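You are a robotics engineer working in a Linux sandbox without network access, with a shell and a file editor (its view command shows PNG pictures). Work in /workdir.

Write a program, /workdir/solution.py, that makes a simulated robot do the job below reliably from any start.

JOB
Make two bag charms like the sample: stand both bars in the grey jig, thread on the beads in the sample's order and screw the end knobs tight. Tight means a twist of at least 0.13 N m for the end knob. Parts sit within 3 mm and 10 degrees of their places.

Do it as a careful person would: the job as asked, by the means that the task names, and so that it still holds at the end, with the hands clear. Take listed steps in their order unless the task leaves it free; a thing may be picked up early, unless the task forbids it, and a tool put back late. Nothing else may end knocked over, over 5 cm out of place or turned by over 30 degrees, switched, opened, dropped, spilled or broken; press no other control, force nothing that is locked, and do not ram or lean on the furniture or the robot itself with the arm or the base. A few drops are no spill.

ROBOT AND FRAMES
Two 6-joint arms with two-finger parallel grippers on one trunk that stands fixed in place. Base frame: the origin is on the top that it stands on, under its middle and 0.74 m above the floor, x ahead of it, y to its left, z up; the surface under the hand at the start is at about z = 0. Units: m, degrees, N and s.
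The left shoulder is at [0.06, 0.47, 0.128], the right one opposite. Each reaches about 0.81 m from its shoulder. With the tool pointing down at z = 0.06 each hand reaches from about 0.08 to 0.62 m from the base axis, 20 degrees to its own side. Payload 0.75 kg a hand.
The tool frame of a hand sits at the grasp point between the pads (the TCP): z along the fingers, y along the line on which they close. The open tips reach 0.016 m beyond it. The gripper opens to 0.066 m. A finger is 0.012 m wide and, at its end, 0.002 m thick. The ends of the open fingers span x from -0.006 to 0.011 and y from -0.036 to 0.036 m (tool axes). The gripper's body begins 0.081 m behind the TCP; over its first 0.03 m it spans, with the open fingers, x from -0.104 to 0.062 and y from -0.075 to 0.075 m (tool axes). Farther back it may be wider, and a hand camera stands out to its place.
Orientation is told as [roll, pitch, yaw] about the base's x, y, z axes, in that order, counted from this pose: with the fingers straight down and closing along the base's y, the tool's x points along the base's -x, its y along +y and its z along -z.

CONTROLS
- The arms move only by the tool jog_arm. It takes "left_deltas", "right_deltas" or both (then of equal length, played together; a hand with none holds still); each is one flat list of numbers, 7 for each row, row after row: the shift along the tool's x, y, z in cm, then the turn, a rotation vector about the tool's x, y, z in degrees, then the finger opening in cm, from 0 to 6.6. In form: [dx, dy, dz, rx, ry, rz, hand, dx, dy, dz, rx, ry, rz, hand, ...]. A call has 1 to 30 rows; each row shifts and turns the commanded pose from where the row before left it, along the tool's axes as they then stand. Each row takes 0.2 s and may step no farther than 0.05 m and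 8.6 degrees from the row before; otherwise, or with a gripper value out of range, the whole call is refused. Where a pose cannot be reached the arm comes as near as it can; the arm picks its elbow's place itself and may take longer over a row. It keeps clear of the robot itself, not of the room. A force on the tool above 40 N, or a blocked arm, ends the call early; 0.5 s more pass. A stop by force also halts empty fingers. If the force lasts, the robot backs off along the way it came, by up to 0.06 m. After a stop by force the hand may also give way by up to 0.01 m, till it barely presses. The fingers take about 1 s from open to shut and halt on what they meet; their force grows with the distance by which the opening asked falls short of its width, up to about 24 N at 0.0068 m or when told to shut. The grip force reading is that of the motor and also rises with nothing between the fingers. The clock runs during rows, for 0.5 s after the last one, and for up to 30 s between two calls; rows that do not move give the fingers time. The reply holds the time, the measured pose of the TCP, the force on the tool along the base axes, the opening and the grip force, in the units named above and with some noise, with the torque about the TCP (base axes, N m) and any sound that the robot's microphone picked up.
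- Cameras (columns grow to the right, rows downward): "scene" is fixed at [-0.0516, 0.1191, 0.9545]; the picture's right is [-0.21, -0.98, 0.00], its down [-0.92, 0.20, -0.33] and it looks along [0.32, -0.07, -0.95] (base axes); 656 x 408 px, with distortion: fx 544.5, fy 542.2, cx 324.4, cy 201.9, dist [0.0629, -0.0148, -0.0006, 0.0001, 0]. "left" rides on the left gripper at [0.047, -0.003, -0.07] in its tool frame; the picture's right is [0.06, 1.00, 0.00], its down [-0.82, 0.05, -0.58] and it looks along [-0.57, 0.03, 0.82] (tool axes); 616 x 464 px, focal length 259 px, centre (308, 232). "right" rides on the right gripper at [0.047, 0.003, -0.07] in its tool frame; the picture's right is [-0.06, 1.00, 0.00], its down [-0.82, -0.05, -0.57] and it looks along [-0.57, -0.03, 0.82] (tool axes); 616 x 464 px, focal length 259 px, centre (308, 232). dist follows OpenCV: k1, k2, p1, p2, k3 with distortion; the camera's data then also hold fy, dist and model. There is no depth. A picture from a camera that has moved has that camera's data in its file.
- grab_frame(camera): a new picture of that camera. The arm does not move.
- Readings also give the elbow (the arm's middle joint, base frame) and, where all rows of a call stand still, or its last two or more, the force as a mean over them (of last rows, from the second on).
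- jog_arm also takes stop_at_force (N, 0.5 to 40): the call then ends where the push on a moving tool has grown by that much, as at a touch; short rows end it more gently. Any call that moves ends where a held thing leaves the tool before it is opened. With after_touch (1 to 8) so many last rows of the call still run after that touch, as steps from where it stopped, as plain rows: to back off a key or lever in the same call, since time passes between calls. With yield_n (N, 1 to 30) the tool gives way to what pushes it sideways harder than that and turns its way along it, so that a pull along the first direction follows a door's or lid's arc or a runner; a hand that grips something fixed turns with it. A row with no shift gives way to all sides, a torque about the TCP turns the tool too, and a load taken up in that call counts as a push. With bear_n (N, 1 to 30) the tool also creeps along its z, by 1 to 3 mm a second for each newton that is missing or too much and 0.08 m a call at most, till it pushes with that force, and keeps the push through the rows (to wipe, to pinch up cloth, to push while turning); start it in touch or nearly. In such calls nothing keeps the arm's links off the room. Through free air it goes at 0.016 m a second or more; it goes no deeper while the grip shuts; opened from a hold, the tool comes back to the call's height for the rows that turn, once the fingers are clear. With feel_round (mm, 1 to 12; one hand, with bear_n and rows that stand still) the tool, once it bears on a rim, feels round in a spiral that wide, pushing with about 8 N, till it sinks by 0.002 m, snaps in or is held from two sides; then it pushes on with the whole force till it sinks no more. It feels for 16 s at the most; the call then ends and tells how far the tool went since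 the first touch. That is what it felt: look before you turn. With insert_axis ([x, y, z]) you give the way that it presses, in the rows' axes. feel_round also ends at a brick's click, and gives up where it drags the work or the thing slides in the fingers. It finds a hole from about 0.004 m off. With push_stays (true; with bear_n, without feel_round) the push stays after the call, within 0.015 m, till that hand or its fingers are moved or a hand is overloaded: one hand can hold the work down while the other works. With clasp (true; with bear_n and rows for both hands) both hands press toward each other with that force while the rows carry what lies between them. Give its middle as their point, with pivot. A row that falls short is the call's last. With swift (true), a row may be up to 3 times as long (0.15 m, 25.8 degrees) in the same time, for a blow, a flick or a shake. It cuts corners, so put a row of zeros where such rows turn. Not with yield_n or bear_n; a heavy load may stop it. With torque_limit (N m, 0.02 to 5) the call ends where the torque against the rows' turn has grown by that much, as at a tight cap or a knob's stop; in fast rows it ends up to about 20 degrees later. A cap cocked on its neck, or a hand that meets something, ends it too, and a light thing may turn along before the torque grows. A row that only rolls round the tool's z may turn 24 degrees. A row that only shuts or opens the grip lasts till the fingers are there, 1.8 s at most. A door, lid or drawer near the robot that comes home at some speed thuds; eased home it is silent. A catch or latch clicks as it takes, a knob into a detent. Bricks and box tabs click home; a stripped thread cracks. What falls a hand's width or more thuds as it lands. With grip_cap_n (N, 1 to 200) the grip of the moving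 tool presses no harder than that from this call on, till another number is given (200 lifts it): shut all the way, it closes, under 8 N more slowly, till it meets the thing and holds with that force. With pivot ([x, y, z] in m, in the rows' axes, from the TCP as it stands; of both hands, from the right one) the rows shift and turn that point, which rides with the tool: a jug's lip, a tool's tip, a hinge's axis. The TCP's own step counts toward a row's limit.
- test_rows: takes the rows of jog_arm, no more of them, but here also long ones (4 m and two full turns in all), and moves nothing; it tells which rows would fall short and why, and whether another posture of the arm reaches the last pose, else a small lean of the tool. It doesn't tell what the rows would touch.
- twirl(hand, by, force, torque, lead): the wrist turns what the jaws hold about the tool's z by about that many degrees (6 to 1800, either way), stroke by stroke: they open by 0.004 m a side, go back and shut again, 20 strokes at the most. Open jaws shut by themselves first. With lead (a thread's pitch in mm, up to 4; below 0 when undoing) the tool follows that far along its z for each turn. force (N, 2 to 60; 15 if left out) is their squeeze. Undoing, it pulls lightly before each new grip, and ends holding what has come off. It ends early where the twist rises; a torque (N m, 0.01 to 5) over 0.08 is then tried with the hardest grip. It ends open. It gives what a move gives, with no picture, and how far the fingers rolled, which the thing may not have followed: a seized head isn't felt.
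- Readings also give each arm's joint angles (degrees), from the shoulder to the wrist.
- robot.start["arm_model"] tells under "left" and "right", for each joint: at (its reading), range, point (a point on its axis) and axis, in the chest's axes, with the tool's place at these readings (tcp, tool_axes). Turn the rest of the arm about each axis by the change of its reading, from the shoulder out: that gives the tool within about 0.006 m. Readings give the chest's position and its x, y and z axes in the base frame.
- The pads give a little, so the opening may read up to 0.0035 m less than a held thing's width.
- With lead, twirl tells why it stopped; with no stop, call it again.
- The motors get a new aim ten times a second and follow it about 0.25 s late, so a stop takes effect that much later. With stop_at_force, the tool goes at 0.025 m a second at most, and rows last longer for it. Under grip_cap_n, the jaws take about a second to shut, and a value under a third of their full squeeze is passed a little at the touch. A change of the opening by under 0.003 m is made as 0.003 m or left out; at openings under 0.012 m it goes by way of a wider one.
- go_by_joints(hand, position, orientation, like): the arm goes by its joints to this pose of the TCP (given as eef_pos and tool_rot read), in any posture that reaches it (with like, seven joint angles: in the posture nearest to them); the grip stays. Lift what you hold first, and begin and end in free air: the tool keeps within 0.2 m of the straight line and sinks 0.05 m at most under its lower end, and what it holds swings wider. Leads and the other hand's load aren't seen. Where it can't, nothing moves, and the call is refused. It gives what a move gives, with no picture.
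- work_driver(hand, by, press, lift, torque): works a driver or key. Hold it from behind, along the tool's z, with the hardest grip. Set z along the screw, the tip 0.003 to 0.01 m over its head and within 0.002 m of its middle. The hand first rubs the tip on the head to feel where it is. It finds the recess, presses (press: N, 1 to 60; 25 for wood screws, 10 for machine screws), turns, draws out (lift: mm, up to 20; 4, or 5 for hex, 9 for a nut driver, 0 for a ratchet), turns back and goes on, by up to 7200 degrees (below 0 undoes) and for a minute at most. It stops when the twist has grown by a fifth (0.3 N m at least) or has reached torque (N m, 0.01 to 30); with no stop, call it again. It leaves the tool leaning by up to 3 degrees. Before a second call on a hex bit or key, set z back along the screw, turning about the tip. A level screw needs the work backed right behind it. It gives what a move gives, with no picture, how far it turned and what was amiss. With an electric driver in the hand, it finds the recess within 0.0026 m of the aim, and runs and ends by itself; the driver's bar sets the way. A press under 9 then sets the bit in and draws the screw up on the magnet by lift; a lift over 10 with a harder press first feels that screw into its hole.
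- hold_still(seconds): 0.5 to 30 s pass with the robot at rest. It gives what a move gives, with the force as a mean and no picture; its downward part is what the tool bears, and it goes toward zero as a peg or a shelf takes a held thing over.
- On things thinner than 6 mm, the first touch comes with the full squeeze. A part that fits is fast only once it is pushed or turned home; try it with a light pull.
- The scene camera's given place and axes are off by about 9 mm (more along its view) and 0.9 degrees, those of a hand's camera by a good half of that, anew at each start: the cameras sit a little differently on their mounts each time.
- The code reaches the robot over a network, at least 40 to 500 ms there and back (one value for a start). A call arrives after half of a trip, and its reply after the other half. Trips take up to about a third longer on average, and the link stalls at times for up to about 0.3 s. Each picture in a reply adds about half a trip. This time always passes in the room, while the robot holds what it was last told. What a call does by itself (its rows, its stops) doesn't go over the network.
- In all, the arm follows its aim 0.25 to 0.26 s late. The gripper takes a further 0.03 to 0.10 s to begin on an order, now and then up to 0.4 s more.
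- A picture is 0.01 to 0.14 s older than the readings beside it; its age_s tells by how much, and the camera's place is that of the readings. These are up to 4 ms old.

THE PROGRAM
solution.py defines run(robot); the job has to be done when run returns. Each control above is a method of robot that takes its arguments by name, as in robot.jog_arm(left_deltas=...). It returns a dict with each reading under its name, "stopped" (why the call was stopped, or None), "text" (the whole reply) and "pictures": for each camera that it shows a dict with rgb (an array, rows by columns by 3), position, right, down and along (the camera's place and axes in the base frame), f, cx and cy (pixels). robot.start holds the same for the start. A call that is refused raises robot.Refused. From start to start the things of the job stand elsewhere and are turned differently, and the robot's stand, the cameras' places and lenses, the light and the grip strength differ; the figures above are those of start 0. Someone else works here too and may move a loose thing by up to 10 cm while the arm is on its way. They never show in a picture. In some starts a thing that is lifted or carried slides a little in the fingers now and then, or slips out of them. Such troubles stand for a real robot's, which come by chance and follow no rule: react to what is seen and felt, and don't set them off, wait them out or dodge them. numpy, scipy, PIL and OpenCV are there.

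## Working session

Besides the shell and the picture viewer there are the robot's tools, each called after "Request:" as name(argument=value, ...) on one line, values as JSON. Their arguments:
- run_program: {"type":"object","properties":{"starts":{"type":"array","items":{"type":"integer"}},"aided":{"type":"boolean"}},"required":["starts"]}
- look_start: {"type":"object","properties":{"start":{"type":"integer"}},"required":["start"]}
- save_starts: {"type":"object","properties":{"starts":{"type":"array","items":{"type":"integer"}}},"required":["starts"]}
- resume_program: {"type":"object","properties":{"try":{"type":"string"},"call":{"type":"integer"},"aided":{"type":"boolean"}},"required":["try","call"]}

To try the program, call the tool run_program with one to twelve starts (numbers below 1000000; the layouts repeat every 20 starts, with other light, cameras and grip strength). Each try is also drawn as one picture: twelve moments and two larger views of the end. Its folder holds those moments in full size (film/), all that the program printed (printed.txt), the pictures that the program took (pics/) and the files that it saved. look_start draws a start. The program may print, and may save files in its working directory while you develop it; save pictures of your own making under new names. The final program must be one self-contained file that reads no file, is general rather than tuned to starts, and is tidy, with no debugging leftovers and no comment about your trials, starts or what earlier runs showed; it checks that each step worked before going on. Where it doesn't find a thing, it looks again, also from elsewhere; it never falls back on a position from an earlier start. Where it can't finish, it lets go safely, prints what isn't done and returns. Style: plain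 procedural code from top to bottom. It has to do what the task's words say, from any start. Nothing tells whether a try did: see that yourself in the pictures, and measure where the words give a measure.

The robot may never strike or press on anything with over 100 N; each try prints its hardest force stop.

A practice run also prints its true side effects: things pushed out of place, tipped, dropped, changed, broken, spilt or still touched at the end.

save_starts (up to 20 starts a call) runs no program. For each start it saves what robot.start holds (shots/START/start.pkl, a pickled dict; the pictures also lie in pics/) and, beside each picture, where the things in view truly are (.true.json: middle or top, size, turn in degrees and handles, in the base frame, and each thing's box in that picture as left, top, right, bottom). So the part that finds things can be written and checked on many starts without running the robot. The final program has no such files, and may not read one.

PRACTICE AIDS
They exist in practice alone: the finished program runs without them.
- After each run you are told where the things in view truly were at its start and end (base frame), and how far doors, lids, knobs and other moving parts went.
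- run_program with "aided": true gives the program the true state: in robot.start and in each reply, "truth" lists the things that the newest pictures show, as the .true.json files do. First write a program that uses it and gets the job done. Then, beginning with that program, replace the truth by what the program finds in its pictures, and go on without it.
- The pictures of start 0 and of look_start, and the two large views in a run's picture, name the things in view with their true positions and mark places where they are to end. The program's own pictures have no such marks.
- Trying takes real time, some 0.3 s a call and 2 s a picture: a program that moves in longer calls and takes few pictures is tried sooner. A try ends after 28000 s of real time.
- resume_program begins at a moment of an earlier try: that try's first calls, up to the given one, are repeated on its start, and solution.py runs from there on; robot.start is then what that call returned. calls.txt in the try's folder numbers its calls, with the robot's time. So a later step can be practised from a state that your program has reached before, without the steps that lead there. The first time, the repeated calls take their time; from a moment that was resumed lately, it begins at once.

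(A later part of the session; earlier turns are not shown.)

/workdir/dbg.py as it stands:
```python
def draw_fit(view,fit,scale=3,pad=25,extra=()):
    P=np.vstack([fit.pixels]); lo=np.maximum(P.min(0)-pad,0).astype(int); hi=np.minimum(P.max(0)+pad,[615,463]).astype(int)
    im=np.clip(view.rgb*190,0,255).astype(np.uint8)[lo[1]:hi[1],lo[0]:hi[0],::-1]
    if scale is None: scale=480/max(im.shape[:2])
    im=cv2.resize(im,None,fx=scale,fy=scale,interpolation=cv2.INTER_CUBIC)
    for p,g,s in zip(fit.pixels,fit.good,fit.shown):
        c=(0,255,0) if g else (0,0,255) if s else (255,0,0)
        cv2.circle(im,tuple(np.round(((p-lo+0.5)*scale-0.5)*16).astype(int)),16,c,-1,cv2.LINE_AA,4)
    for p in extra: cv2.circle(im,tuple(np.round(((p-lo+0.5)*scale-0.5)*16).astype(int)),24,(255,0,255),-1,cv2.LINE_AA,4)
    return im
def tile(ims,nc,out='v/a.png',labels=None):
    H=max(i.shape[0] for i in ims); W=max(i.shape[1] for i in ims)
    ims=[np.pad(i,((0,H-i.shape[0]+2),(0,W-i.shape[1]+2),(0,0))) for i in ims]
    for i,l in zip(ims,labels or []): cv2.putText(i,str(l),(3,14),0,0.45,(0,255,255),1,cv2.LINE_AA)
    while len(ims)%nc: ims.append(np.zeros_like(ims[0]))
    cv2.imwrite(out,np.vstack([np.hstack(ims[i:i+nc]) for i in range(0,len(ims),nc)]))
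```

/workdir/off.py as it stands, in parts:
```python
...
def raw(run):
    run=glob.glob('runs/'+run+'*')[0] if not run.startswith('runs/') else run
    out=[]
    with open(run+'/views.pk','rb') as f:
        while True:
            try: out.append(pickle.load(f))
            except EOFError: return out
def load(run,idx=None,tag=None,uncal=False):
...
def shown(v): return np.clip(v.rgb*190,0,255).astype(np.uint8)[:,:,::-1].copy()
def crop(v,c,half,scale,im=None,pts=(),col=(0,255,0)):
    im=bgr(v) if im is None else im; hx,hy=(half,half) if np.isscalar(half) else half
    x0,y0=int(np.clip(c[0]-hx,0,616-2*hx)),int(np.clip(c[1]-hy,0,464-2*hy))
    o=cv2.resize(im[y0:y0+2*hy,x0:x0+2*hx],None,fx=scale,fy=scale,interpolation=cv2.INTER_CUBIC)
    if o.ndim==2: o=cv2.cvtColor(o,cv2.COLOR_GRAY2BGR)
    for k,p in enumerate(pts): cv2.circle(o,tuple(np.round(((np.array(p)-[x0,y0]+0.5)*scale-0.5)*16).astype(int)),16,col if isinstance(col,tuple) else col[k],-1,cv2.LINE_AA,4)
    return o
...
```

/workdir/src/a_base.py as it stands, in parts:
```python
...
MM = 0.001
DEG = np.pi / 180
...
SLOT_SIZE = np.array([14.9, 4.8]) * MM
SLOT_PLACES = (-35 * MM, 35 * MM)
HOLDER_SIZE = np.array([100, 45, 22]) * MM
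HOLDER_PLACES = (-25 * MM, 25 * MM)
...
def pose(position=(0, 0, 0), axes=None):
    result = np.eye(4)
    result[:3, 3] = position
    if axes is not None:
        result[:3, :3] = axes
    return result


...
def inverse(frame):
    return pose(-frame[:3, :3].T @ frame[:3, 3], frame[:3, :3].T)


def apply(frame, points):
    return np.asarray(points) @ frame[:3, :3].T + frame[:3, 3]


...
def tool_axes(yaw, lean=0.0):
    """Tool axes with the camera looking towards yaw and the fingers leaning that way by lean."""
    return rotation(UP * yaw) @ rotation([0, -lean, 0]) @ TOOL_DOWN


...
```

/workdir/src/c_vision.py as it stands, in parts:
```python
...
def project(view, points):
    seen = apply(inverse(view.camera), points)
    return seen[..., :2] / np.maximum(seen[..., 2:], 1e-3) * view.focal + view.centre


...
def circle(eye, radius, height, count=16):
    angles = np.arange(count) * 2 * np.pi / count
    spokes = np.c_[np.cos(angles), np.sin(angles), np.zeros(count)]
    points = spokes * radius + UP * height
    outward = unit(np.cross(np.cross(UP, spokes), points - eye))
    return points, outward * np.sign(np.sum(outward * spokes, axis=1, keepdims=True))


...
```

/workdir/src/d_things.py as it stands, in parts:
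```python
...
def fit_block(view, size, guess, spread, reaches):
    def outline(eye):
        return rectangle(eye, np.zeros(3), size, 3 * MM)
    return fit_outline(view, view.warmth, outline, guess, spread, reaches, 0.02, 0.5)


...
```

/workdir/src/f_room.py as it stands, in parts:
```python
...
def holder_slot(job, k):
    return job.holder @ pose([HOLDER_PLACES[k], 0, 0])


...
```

```bash
cd /workdir; grep -n -B14 -m2 "TROUBLE" runs/055_start51/log.txt | cut -c1-200; echo; grep -n -B12 "TROUBLE" runs/055_start58/log.txt | cut -c1-200 | head -90
```

```text
383-[592 658s v113]  at 19.0 miss out/side/up [-0.87  1.33 -1.54] rot [-0.1 -0.1  0.4] Fz 3.8 w 14.1
384-[593 659s v113]  at 12.0 miss out/side/up [ 0.14 -1.75 -1.24] rot [-0.  0.  0.] Fz 3.0 w 14.1
385-[594 660s v113]  at 8.0 miss out/side/up [-1.31  1.85  1.91] rot [-0.3  0.1 -0.1] Fz -3.3 w 14.1
386-[595 661s v113]  at 5.0 miss out/side/up [-0.08 -0.51 -2.18] rot [ 0.5 -0.2 -0. ] Fz 1.6 w 14.1
387-[596 662s v113]  at 0.0 miss out/side/up [-0.11  0.11 -0.48] rot [ 0.4 -0.2 -0. ] Fz 1.8 w 14.1
388-[597 662s v113]  at -2.5 miss out/side/up [ 0.12  0.25 -3.65] rot [ 0.1 -0.1  0.1] Fz 2.2 w 14.1
389-[598 663s v113]  at -8.0 miss out/side/up [0.12 0.13 1.87] rot [-0.   0.   0.1] Fz 2.8 w 14.1
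390-[606 676s v114]   jig 0.79 n70 [-0.15 -0.36  0.07  0.    0.01  0.03]
391-[606 676s v114] KNOB on bar 0.60 c1.00 s0.82 [-0.57  0.97 -0.03]
392-[610 681s v114]  regrip miss out/side/up [1.05 0.42 0.06] rot [-0.3 -0.2 -0.6] Fz -5.5 w 28.3
393-[613 686s v114]    stroke -219.6 of 220 Tz -0.01 w 14.1  
394-[616 689s v114]  regrip miss out/side/up [-1.06  0.68 -0.32] rot [-0.5  0.3 -0. ] Fz 0.1 w 38.1
395-[619 692s v114]    stroke -60.9 of 220 Tz 0.06 w 13.9  
396-[622 695s v114]  regrip miss out/side/up [-0.64  0.6  -0.24] rot [0.6 0.5 0. ] Fz -3.0 w 37.9
397:[623 696s v114] TROUBLE screw_knob the left hand cannot reach [0.2  0.07 0.12] [203.59  70.36 119.76]
398-[629 707s v115]   jig 0.82 n72 [ 0.11 -0.27 -0.09 -0.   -0.01 -0.05]
399-[629 707s v115] KNOB on bar 0.65 c1.00 s0.83 [-0.87  0.9  -0.07]
400-[634 712s v115]  regrip miss out/side/up [-0.87 -0.53  0.12] rot [ 0.1  0.3 -0.2] Fz 5.2 w 26.9
401-[637 718s v115]    stroke -219.5 of 220 Tz -0.03 w 14.1  
402-[640 720s v115]  regrip miss out/side/up [ 0.13  0.98 -1.57] rot [-0.5  0.1 -0. ] Fz -1.6 w 38.1
403-[643 724s v115]    stroke -61.6 of 220 Tz 0.07 w 14.1  
404:[646 726s v115] TROUBLE screw_knob the left hand cannot reach [0.2  0.07 0.12] [203.56  69.75 118.15]

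374-[566 608s v110]  at 5.0 miss out/side/up [-2.14 -0.18 -0.95] rot [0.  0.2 0. ] Fz 4.2 w 13.9
375-[567 609s v110]  at 2.5 miss out/side/up [ 1.09 -0.03  6.07] rot [-0.  -0.5  0. ] Fz -2.0 w 13.9
376-[568 610s v110]  at 0.0 miss out/side/up [-1.84  0.53 -0.87] rot [-0.2 -0.   0.1] Fz 3.1 w 13.9
377-[569 610s v110]  at -2.5 miss out/side/up [ 1.47 -0.36  5.56] rot [-0.  -0.4 -0. ] Fz -3.2 w 13.9
378-[570 611s v110]  at -5.0 miss out/side/up [ 0.47 -0.57  0.03] rot [ 0.1  0.2 -0. ] Fz 3.6 w 13.9
379-[571 612s v110]  at -8.0 miss out/side/up [-0.55 -0.14  1.43] rot [ 0.  -0.3  0.1] Fz 3.3 w 13.9
380-[578 624s v111]   jig 0.91 n81 [ 0.5   1.16  0.57 -0.02  0.   -0.04]
381-[578 624s v111] KNOB on bar 0.75 c1.00 s0.81 [ 0.44  0.17 -0.12]
382-[583 629s v111]  regrip miss out/side/up [ 0.54 -1.08 -0.93] rot [ 0.1  0.1 -0.3] Fz 2.4 w 28.3
383-[586 634s v111]    stroke -219.8 of 220 Tz 0.01 w 13.8  
384-[592 639s v111]  regrip miss out/side/up [ 0.34 -0.78  0.15] rot [0.1 0.  0.2] Fz -0.6 w 37.8
385-[595 643s v111]    stroke -52.4 of 220 Tz 0.01 w 13.9  
386:[598 646s v111] TROUBLE screw_knob the left hand cannot reach [0.3  0.02 0.12] [299.21  23.93 122.02]
387-[604 656s v112]   jig 0.96 n86 [ 0.38  0.33  0.45 -0.03 -0.03  0.02]
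388-[604 656s v112] KNOB on bar 0.60 c1.00 s0.82 [-0.05  0.75 -0.07]
389-[610 662s v112]  regrip miss out/side/up [ 0.11  0.82 -1.05] rot [-0.1 -0.2  0.1] Fz 2.4 w 26.9
390-[613 668s v112]    stroke -219.6 of 220 Tz 0.03 w 13.8  
391-[616 670s v112]  regrip miss out/side/up [-0.69  0.22 -2.08] rot [-0.2  0.3 -0. ] Fz -2.5 w 37.8
392-[619 674s v112]    stroke -51.1 of 220 Tz 0.05 w 13.8  
393:[622 676s v112] TROUBLE screw_knob the left hand cannot reach [0.3  0.03 0.12] [298.9   24.14 118.46]
394-[627 686s v113]   jig 0.94 n83 [-0.31 -0.47 -0.82  0.01 -0.   -0.05]
395-[627 686s v113] KNOB on bar 0.40 c1.00 s0.80 [-0.12  1.07 -0.05]
396-[630 690s v113]  regrip miss out/side/up [ 0.29  0.39 -1.19] rot [0.4 0.  0. ] Fz 1.3 w 26.9
397-[633 695s v113]    stroke -219.8 of 220 Tz -0.01 w 13.8  
398-[639 700s v113]  regrip miss out/side/up [-0.57  0.73  0.95] rot [-0.3  0.2  0.1] Fz 4.6 w 37.8
399-[642 704s v113]    stroke -50.1 of 220 Tz 0.0 w 13.9  
400:[645 706s v113] TROUBLE screw_knob the left hand cannot reach [0.3  0.03 0.12] [299.79  22.02 120.38]
401-[651 717s v114]   jig 0.94 n84 [-0.11  0.26  0.51 -0.03 -0.02 -0.02]
402-[651 717s v114] KNOB on bar 0.42 c1.00 s0.79 [-0.81  2.   -0.02]
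403-[654 720s v114]  regrip miss out/side/up [-0.42  0.43 -2.29] rot [0.  0.2 0. ] Fz 0.0 w 26.8
404-[657 726s v114]    stroke -219.5 of 220 Tz 0.05 w 13.7  
405-[660 729s v114]  regrip miss out/side/up [-0.5  -0.29 -0.27] rot [0.1 0.  0. ] Fz -5.6 w 37.7
406-[663 732s v114]    stroke -49.9 of 220 Tz 0.06 w 13.8  
407:[666 736s v114] TROUBLE screw_knob the left hand cannot reach [0.3  0.03 0.12] [298.82  24.5  121.75]
408-[673 747s v115]   jig 0.95 n84 [ 0.17  0.15 -0.82  0.   -0.01 -0.04]
409-[673 747s v115] KNOB on bar 0.28 c0.76 s0.78 [-1.67  3.5  -0.02]
410-[673 747s v115] STANDING? [0.   0.4  0.33 0.4 ] True
411:[673 747s v115] TROUBLE screw_knob a knob has not stayed on its bar [301.41  22.33 151.11]
412:[717 801s v135] TROUBLE screw_knob no knob part is to be seen within reach [123.13 248.25 212.21]
```

```bash
cd /workdir && sed -n 1,60p runs/055_start62/log.txt | cut -c1-260
```

```text
[23 45s v10] right dq [-0.03 -0.29  0.13  1.05 -1.59 -3.  ] cam [-1.96  3.88 -0.72] [ 0.41  0.02 -0.29] base [ 0.01 -0.    1.22] [ 0.19  0.1  -0.  ]
[31 61s v14] wood 315 knob(267,-142,8) knob(375,-297,8) white(386,138,9) yellow(298,116,9) blue(288,159,11) blue(378,178,11) white(333,170,9) pink(342,126,12) pink(277,201,12) yellow(270,242,9) teal(315,253,11) red(324,209,12)
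[33 66s v15] sample ['teal', 'white', 'pink', 'yellow', 'blue'] 1.0
[56 114s v26] left dq [-0.56  0.21 -0.43  1.06  0.62  1.11] cam [0.83 1.73 6.25] [-0.58  0.31  0.09] base [0.03 0.92 2.36] [-0.5   0.25  0.01]
[58 122s v27] white(386,133,9) pink(341,124,12) blue(377,176,11) yellow(296,114,9) white(332,166,9) teal(368,218,11) blue(286,156,11) red(322,208,12) purple(359,260,11) pink(278,199,12) teal(313,251,11) yellow(268,241,9) knob(267,-141,8) knob(375,-297,8)
[59 126s v27] BAR PLAN cost 0.6 height 41 turn -180 lean 0
[61 131s v28] holder 0.97 [ 0.76  0.22  0.33 -0.    0.    0.  ] True
[63 133s v29] holder 0.97 [-0.25  0.01 -0.12  0.01  0.    0.05] True
[69 140s v29] bar grasp miss out/side/up [-0.49  0.18 -0.78] rot [0.1 0.1 0. ] Fz -4.2 w 23.5
[76 156s v30]   tip 0.53 [ 0.23  0.2  -0.1 ]
[76 156s v30]   jig 0.93 n74 [-0.38 -0.35  0.9   0.   -0.03  0.04]
[79 158s v31]   jig 0.90 n57 [ 0.16 -0.03 -0.64  0.   -0.02 -0.13]
[84 164s v31]  in miss out/side/up [ 0.93 -1.48  4.83] rot [ 0.3 -0.4  0.2] Fz 11.4 w 2.2
   [call 85 stopped: stopped in row 3 (right hand): it sank and bears again, or is held from two sides; the commanded pose is now the measured one]
[86 172s v31] bar in miss out/side/up [-0.38 -0.25  0.31] rot [ 0.  -0.3  0.2] Fz -1.24 w 2.0
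[91 177s v32]   jig 0.89 n67 [-0.02 -0.07  0.31  0.   -0.02  0.06]
[91 177s v32] BAR PLAN cost 3.3 height 55 turn 0 lean 0
[93 181s v33] holder 0.79 [ 0.93  0.52 -0.84  0.    0.02 -0.31] True
[95 183s v34] holder 0.82 [-0.    0.06 -0.4   0.    0.05  0.02] True
[97 185s v34] bar grasp miss out/side/up [ 0.24  0.6  -0.04] rot [-0.1  0.1 -0.2] Fz 4.4 w 24.0
[103 192s v35]   tip 0.45 [ 0.9   0.79 -7.9 ]
[103 192s v35]   jig 0.71 n53 [ 0.38  0.35  0.14 -0.   -0.01  0.26]
[106 195s v36]   jig 0.69 n46 [-0.19 -0.3  -0.17  0.   -0.   -0.14]
[111 201s v36]  in miss out/side/up [ 1.23 -0.8   4.13] rot [ 0.5 -0.3 -0.2] Fz 13.6 w 2.2
[112 218s v36] bar in miss out/side/up [ 1.   -0.13 13.29] rot [ 0.6  0.1 -0.6] Fz 7.82 w 2.4
[115 220s v37]   tip 0.56 [ 0.23  0.2  -4.9 ]
[115 220s v37]   jig 0.80 n59 [ 0.46  0.18  0.13  0.    0.02 -0.01]
[118 223s v38]   jig 0.70 n48 [-0.42 -0.2  -0.09  0.   -0.01 -0.07]
[123 229s v38]  in miss out/side/up [ 0.35 -2.08  2.86] rot [ 0.5 -0.1  0.2] Fz -1.6 w 2.4
[124 247s v38] bar in miss out/side/up [ 3.29 -3.61  6.59] rot [ 1.2 -0.7  0.2] Fz 7.54 w 2.4
[129 252s v39]   jig 0.93 n70 [ 0.28  0.08 -0.84  0.01  0.11 -0.07]
[129 252s v39] TROUBLE move_bar a bar does not stand in the jig [235.75 -49.87 134.25]
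[131 254s v39] BAR PLAN cost 0.7 height 41 turn -180 lean 0
[134 265s v40] holder 1.00 [-4.41  0.43  1.27 -0.01  0.02 -0.13] True
[136 266s v41] holder 1.00 [ 0.05 -0.21  0.18 -0.01  0.    0.03] False
[139 270s v41] bar grasp miss out/side/up [-0.76  0.41  0.38] rot [-0.6  0.2 -0.3] Fz -2.4 w 24.4
[140 272s v41] TROUBLE move_bar the fingers have not closed on a bar [ 346.29 -221.17   64.91]
[142 275s v41] BAR PLAN cost 3.3 height 55 turn 0 lean 0
[145 284s v42] holder 1.00 [-0.45 -0.41 -0.3  -0.    0.02  0.07] True
[147 285s v43] holder 0.98 [ 0.16  0.4  -0.21  0.    0.05 -0.02] False
[150 289s v43] bar grasp miss out/side/up [ 0.14 -0.43 -0.68] rot [ 0.   0.1 -0.1] Fz -1.7 w 24.0
[151 290s v43] TROUBLE move_bar the fingers have not closed on a bar [ 341.56 -172.88   76.33]
[153 293s v43] BAR PLAN cost 0.6 height 41 turn 0 lean 0
[155 295s v44] holder 0.98 [-0.41 -0.43  0.81  0.   -0.07 -0.02] True
[157 297s v45] holder 0.97 [ 0.14  0.24 -0.34  0.   -0.1   0.17] True
[160 300s v45] bar grasp miss out/side/up [ 0.31 -0.23 -1.62] rot [ 0.1 -0.1  0. ] Fz -1.0 w 24.0
[161 302s v45] TROUBLE move_bar the fingers have not closed on a bar [ 348.02 -223.26   62.13]
[163 305s v45] BAR PLAN cost 0.6 height 41 turn 0 lean 0
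[165 306s v46] holder 0.96 [-0.21  0.01  0.41 -0.01 -0.07 -0.19] True
[167 308s v47] holder 1.00 [ 0.35 -0.01 -0.29 -0.01 -0.09  0.2 ] True
[170 312s v47] bar grasp miss out/side/up [ 0.18 -0.15 -0.84] rot [-0.1 -0.2 -0.2] Fz -5.6 w 24.0
[171 313s v47] TROUBLE move_bar the fingers have not closed on a bar [ 347.36 -221.87   63.48]
[173 316s v47] BAR PLAN cost 0.6 height 41 turn 0 lean 0
[175 318s v48] holder 0.95 [-0.47 -0.14  0.53  0.   -0.07 -0.09] True
[177 319s v49] holder 0.98 [ 0.6  -0.21 -0.66 -0.03 -0.11 -0.31] True
[179 322s v49] bar grasp miss out/side/up [-0.14 -0.76 -0.7 ] rot [ 0.  -0.2  0. ] Fz 4.6 w 24.0
[180 323s v49] TROUBLE move_bar the fingers have not closed on a bar [ 348.05 -222.67   61.56]
```

```bash
cd /workdir && python off.py 055_start62 3 0.85 30 31 34 35 36 37 38 39 33
```

```text
(no output)
```

View /workdir/v/a.png

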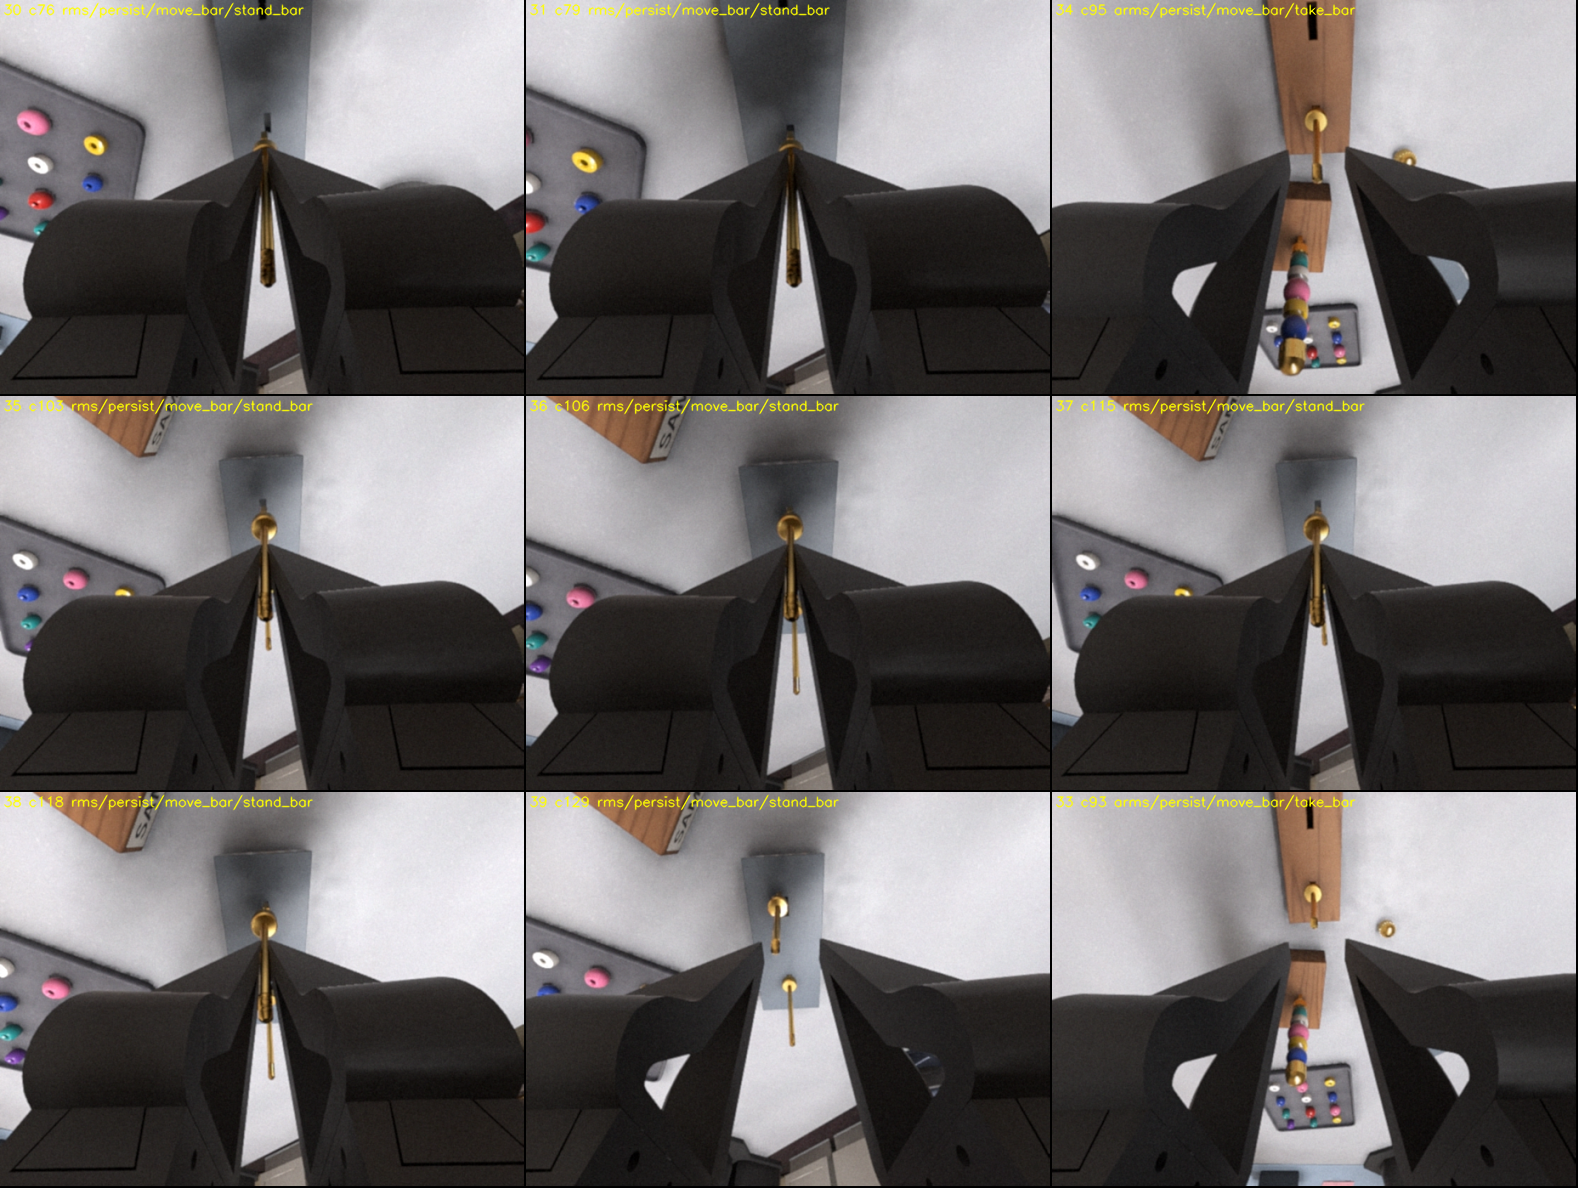

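```bash
cd /workdir && cat > t53.py <<'EOF'
import sys; sys.argv=['x']; exec(open('off.py').read().split("if __name__")[0])
V=load('055_start62',[29,30,31,34,35,36,37,38])
ims=[]
for k,g,h in ((30,29,41),(31,29,41),(35,34,55),(36,34,55),(37,34,55),(38,34,55)):
    v=V[k]; job=v.job
    held=pose([0,0,h*MM],tool_axes(0).T)
    bar=v.tool@held
    pts=[[0,0,82*MM]]+[[7*MM*np.cos(a),7*MM*np.sin(a),0] for a in np.arange(12)*np.pi/6]+[[x*7*MM,y*2*MM,-16*MM] for x in(-1,1) for y in(-1,1)]
    P=project(v,apply(bar,pts))
    S=[project(v,apply(job.jig,[sx+x*SLOT_SIZE[0]/2,y*SLOT_SIZE[1]/2,0])) for sx in SLOT_PLACES for x in(-1,1) for y in(-1,1)]
    ims.append(crop(v,(310,225),(40,125),4,im=shown(v),pts=list(P)+S,col=[(0,255,0)]*len(P)+[(0,0,255)]*8))
tile(ims,6)
EOF
python t53.py
```

```text
(no output)
```

View /workdir/v/a.png

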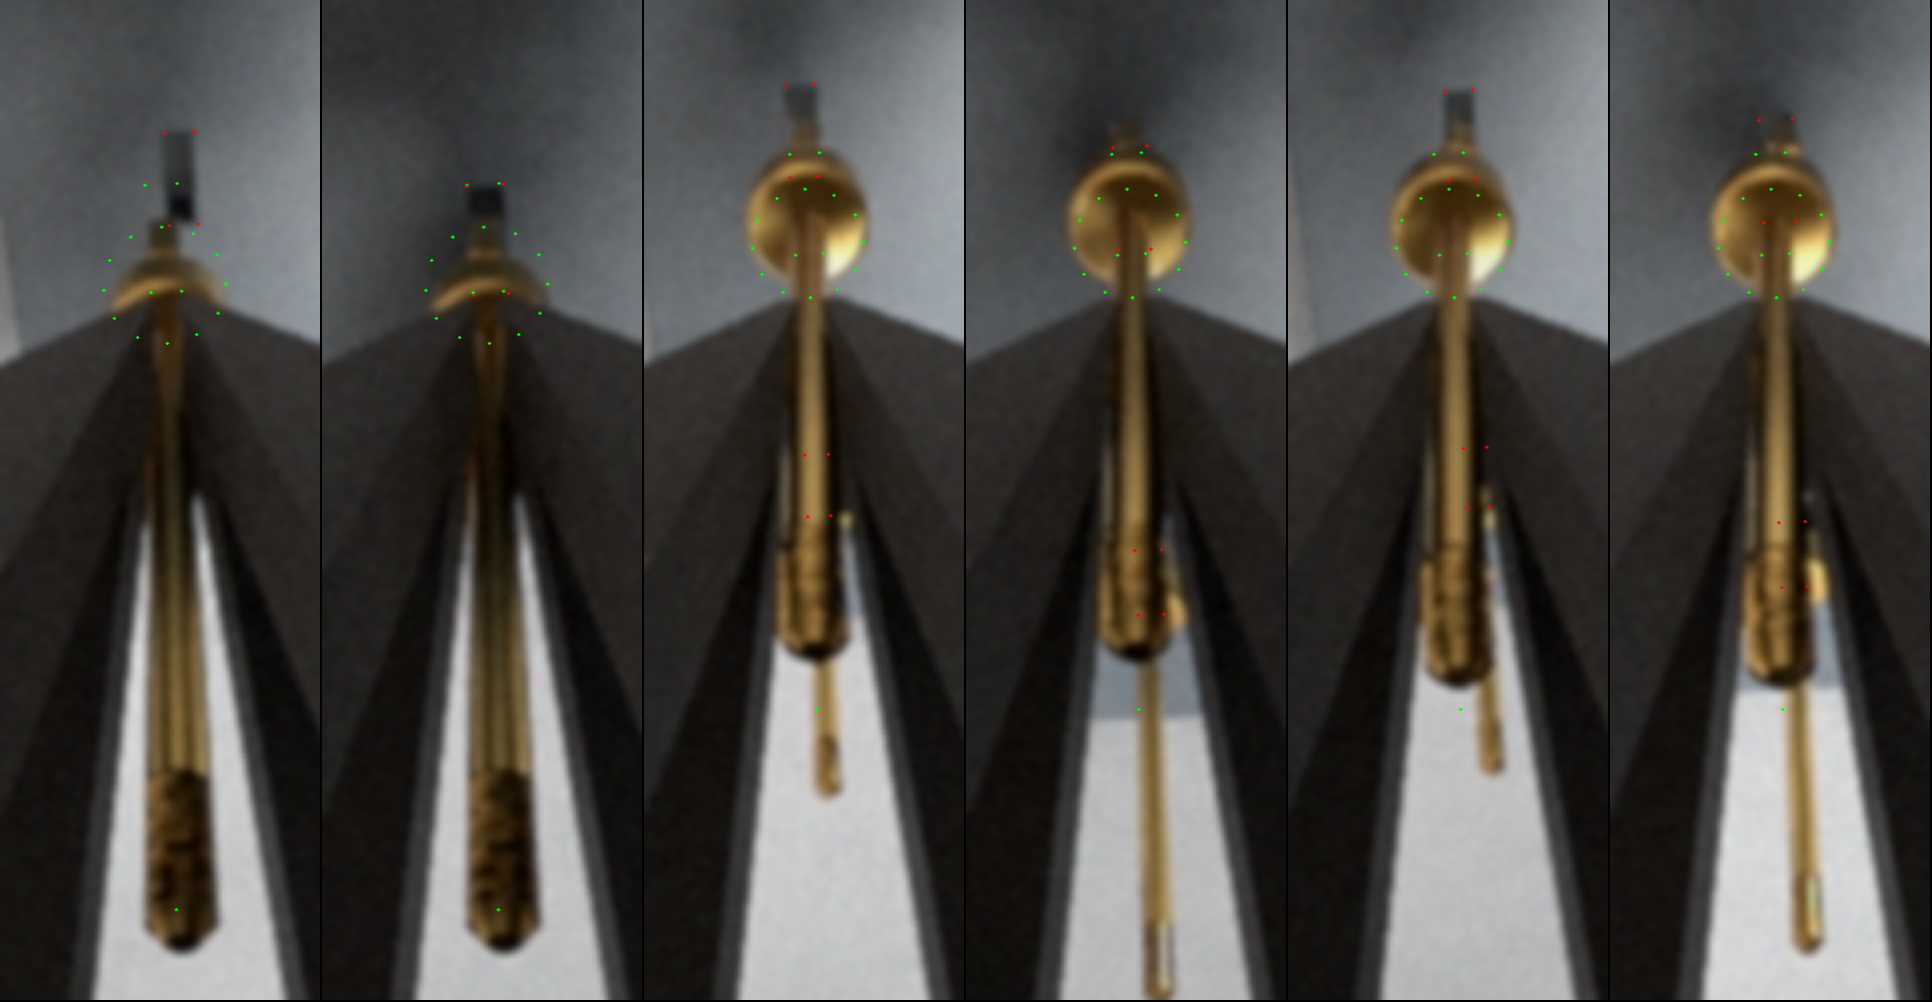

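```bash
cd /workdir && cat > t54.py <<'EOF'
import sys; sys.argv=['x']; exec(open('off.py').read().split("if __name__")[0])
V=load('055_start62',[28,29,33,34,40,41])
ims=[]
spread = np.array([4 * MM, 4 * MM, 1.5 * MM, 0.25 * DEG, 0.25 * DEG, 5 * DEG])
for k,v in V.items():
    fit=fit_block(v,HOLDER_SIZE,v.job.holder,spread,(8,5,3,2))
    print(k,fit.pose[:3,3]/MM,np.sqrt(np.diag(np.linalg.inv(fit.knowledge+np.diag(1/spread**2))))[:3]/MM,fit.score)
    bars=[project(v,apply(fit.pose,[x,0,z*MM])) for x in HOLDER_PLACES for z in (0,82)]
    ims.append(crop(v,(310,130),(75,130),4,im=shown(v),pts=list(fit.pixels)+bars,col=[(0,255,0) if g else (0,0,255) if s else (255,0,0) for g,s in zip(fit.good,fit.shown)]+[(255,0,255)]*4))
tile(ims,3)
EOF
python t54.py
```

```text
28 [ 344.31 -193.88   22.33] [0.25 0.07 0.52] 0.9733333333333334
29 [ 344.33 -194.13   22.2 ] [0.25 0.05 0.28] 0.9666666666666667
33 [ 343.71 -193.26   21.37] [0.53 0.07 0.54] 0.7894736842105263
34 [ 343.65 -193.27   20.97] [4.   0.06 0.37] 0.8153846153846154
40 [ 343.71 -197.7    22.24] [0.26 0.07 0.51] 1.0
41 [ 343.91 -197.63   22.42] [0.25 0.05 0.3 ] 1.0
```

View /workdir/v/a.png

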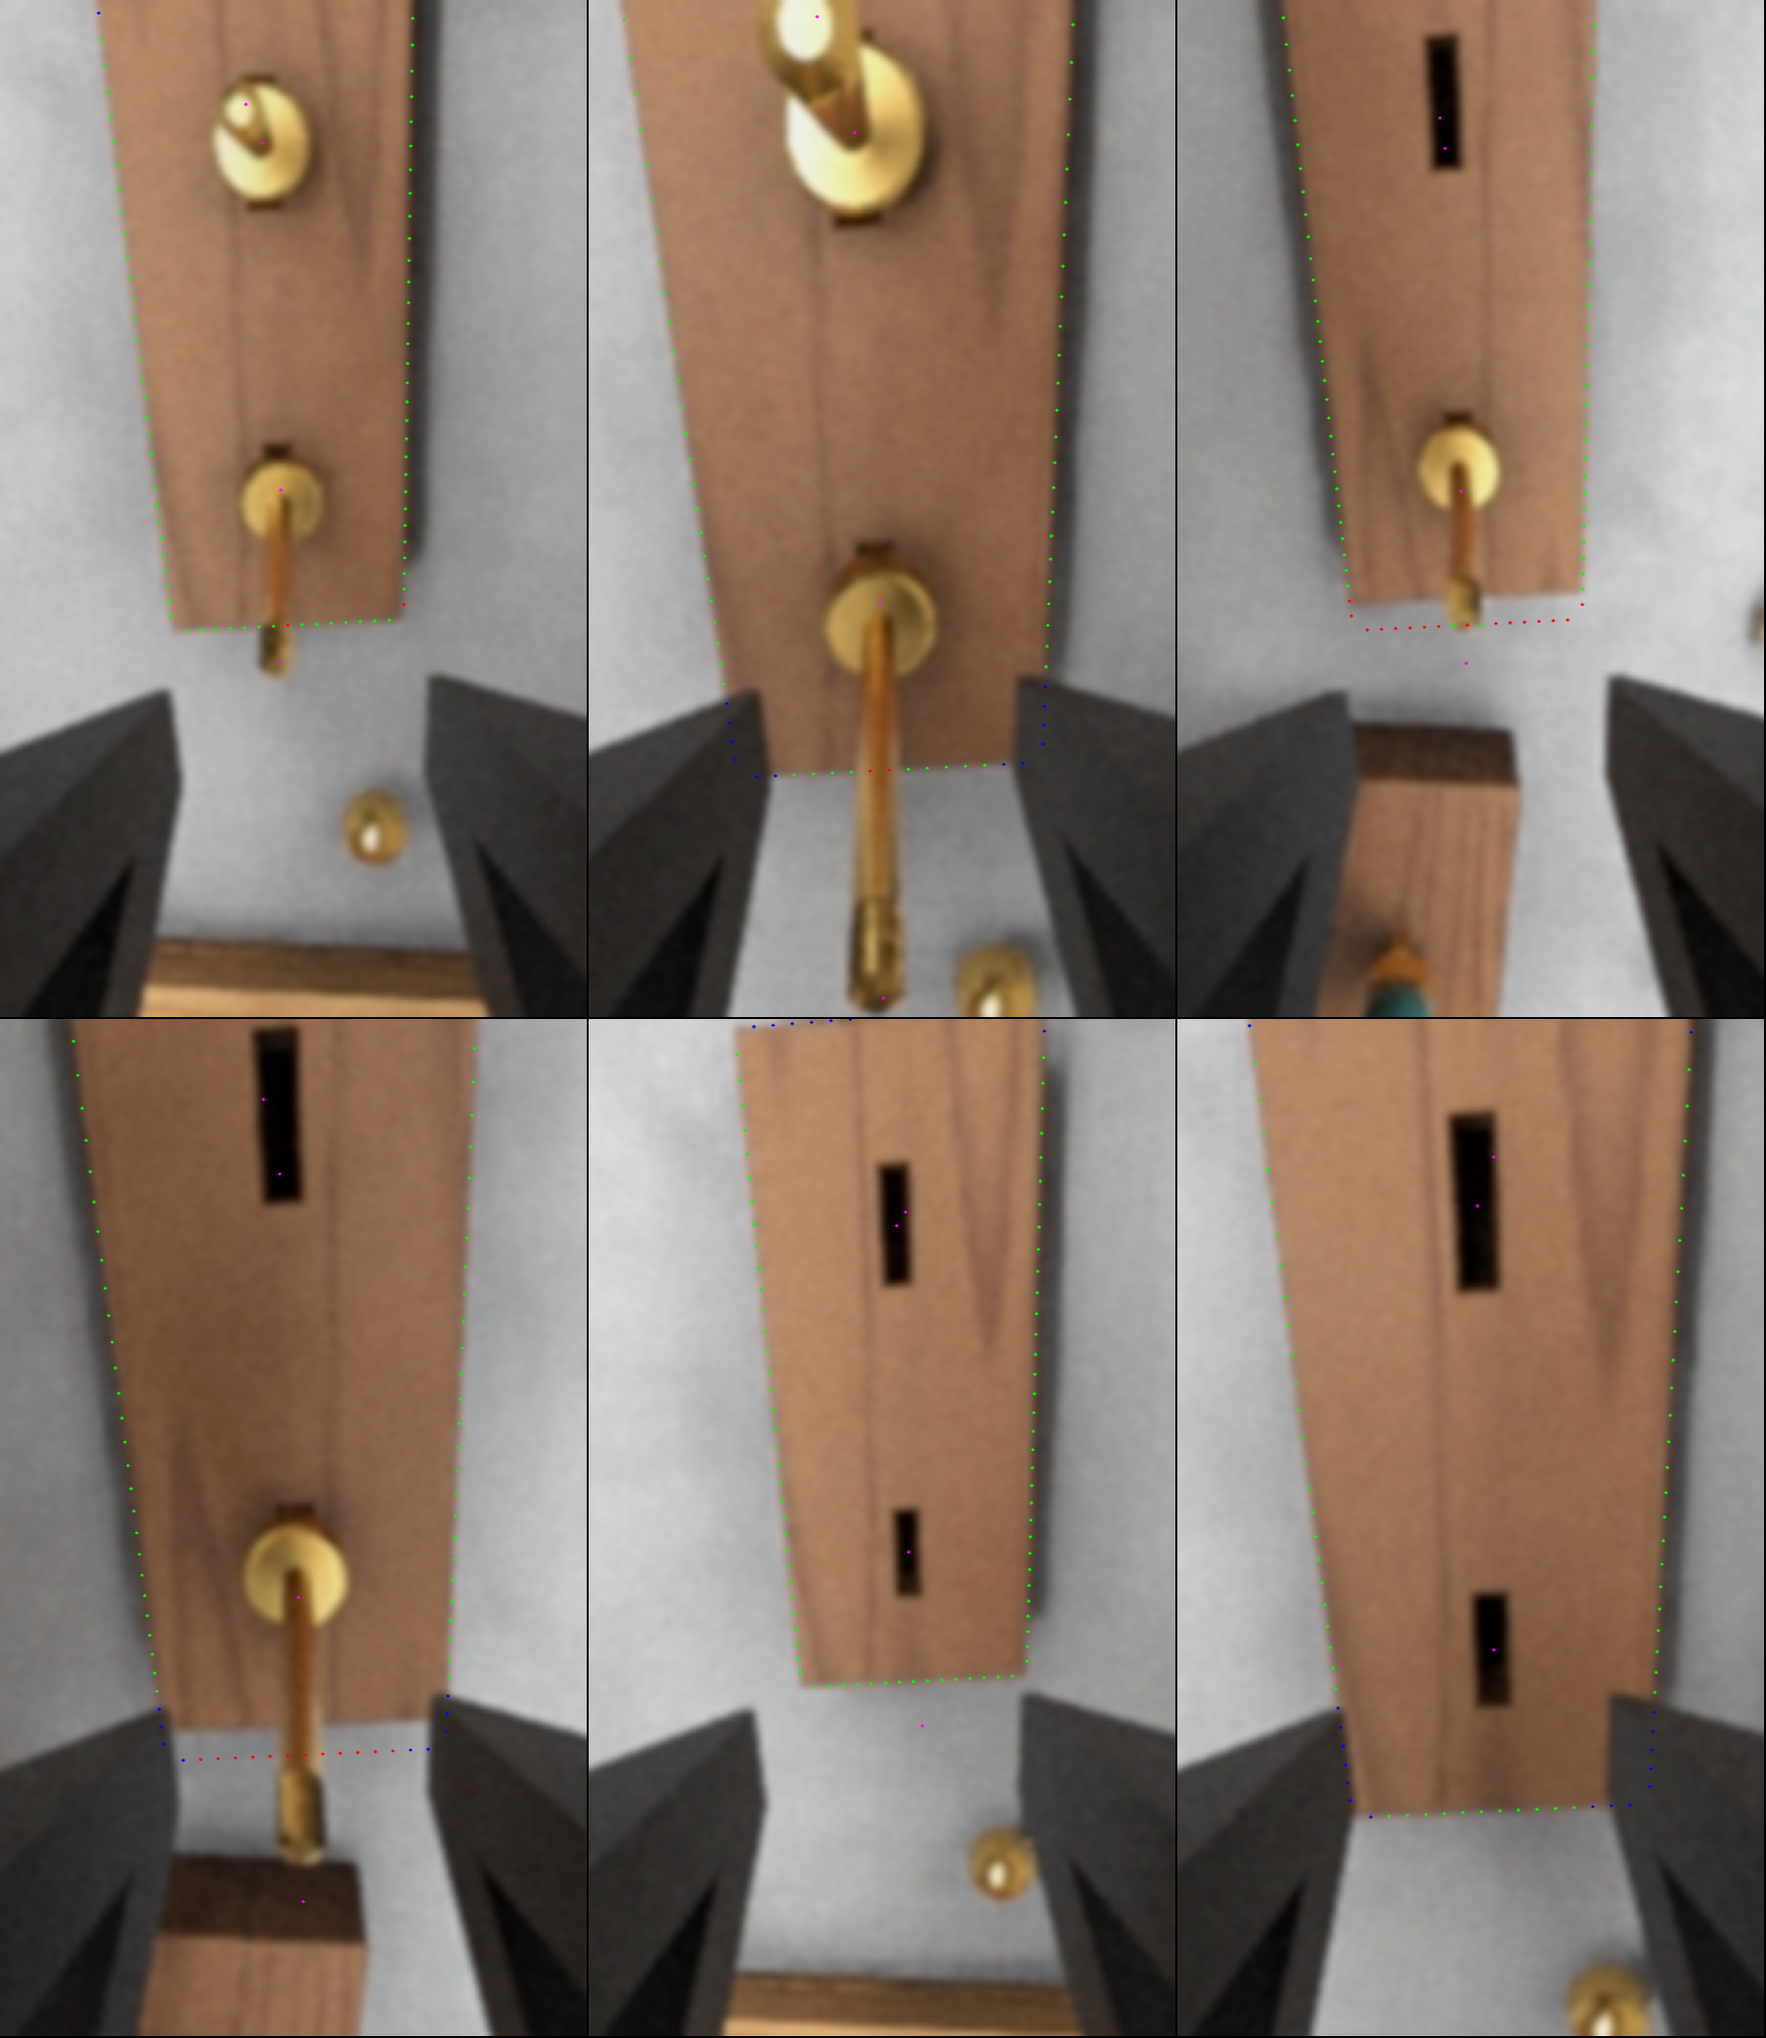

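```bash
cd /workdir && cat > t55.py <<'EOF'
import sys; sys.argv=['x']; exec(open('off.py').read().split("if __name__")[0])
out=[]
for run in sorted(glob.glob('runs/038_*')+glob.glob('runs/039_*')+glob.glob('runs/049_*')+glob.glob('runs/054_*')+glob.glob('runs/055_*')):
    R=raw(run); idx=[k for k,r in enumerate(R) if r['tag'].endswith('stand_bar') and r['arm']['holding']=='bar']
    for k,v in load(run,idx).items():
        src=v.arm.source; slot=min((holder_slot(v.job,j) for j in(0,1)),key=lambda s:np.linalg.norm(s[:2,3]-src[:2,3]))
        held=inverse(src)@slot; held[1,3]=0
        v.held=held; v.name=run[5:]+'/%d'%k; v.raw=None; v.first=not R[k-1]['tag'].endswith('stand_bar'); v.job.fixed=None
        out.append(v)
pickle.dump(out,open('/tmp/bars.pk','wb')); print(len(out))
EOF
python t55.py && cat > t56.py <<'EOF'
import sys; sys.argv=['x']; exec(open('off.py').read().split("if __name__")[0])
V=[v for v in pickle.load(open('/tmp/bars.pk','rb')) if v.first]
ims=[];L=[]
for v in V[::3][:36]:
    bar=v.tool@v.held; eye=apply(inverse(bar),v.camera[:3,3])
    P=project(v,apply(bar,circle(eye,7*MM,6*MM,24)[0]))
    c=project(v,bar[:3,3])
    ims.append(crop(v,c,(26,26),6,im=shown(v),pts=P)); L.append(v.name[4:])
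tile(ims,6,labels=L)
EOF
python t56.py
```

```text
168
```

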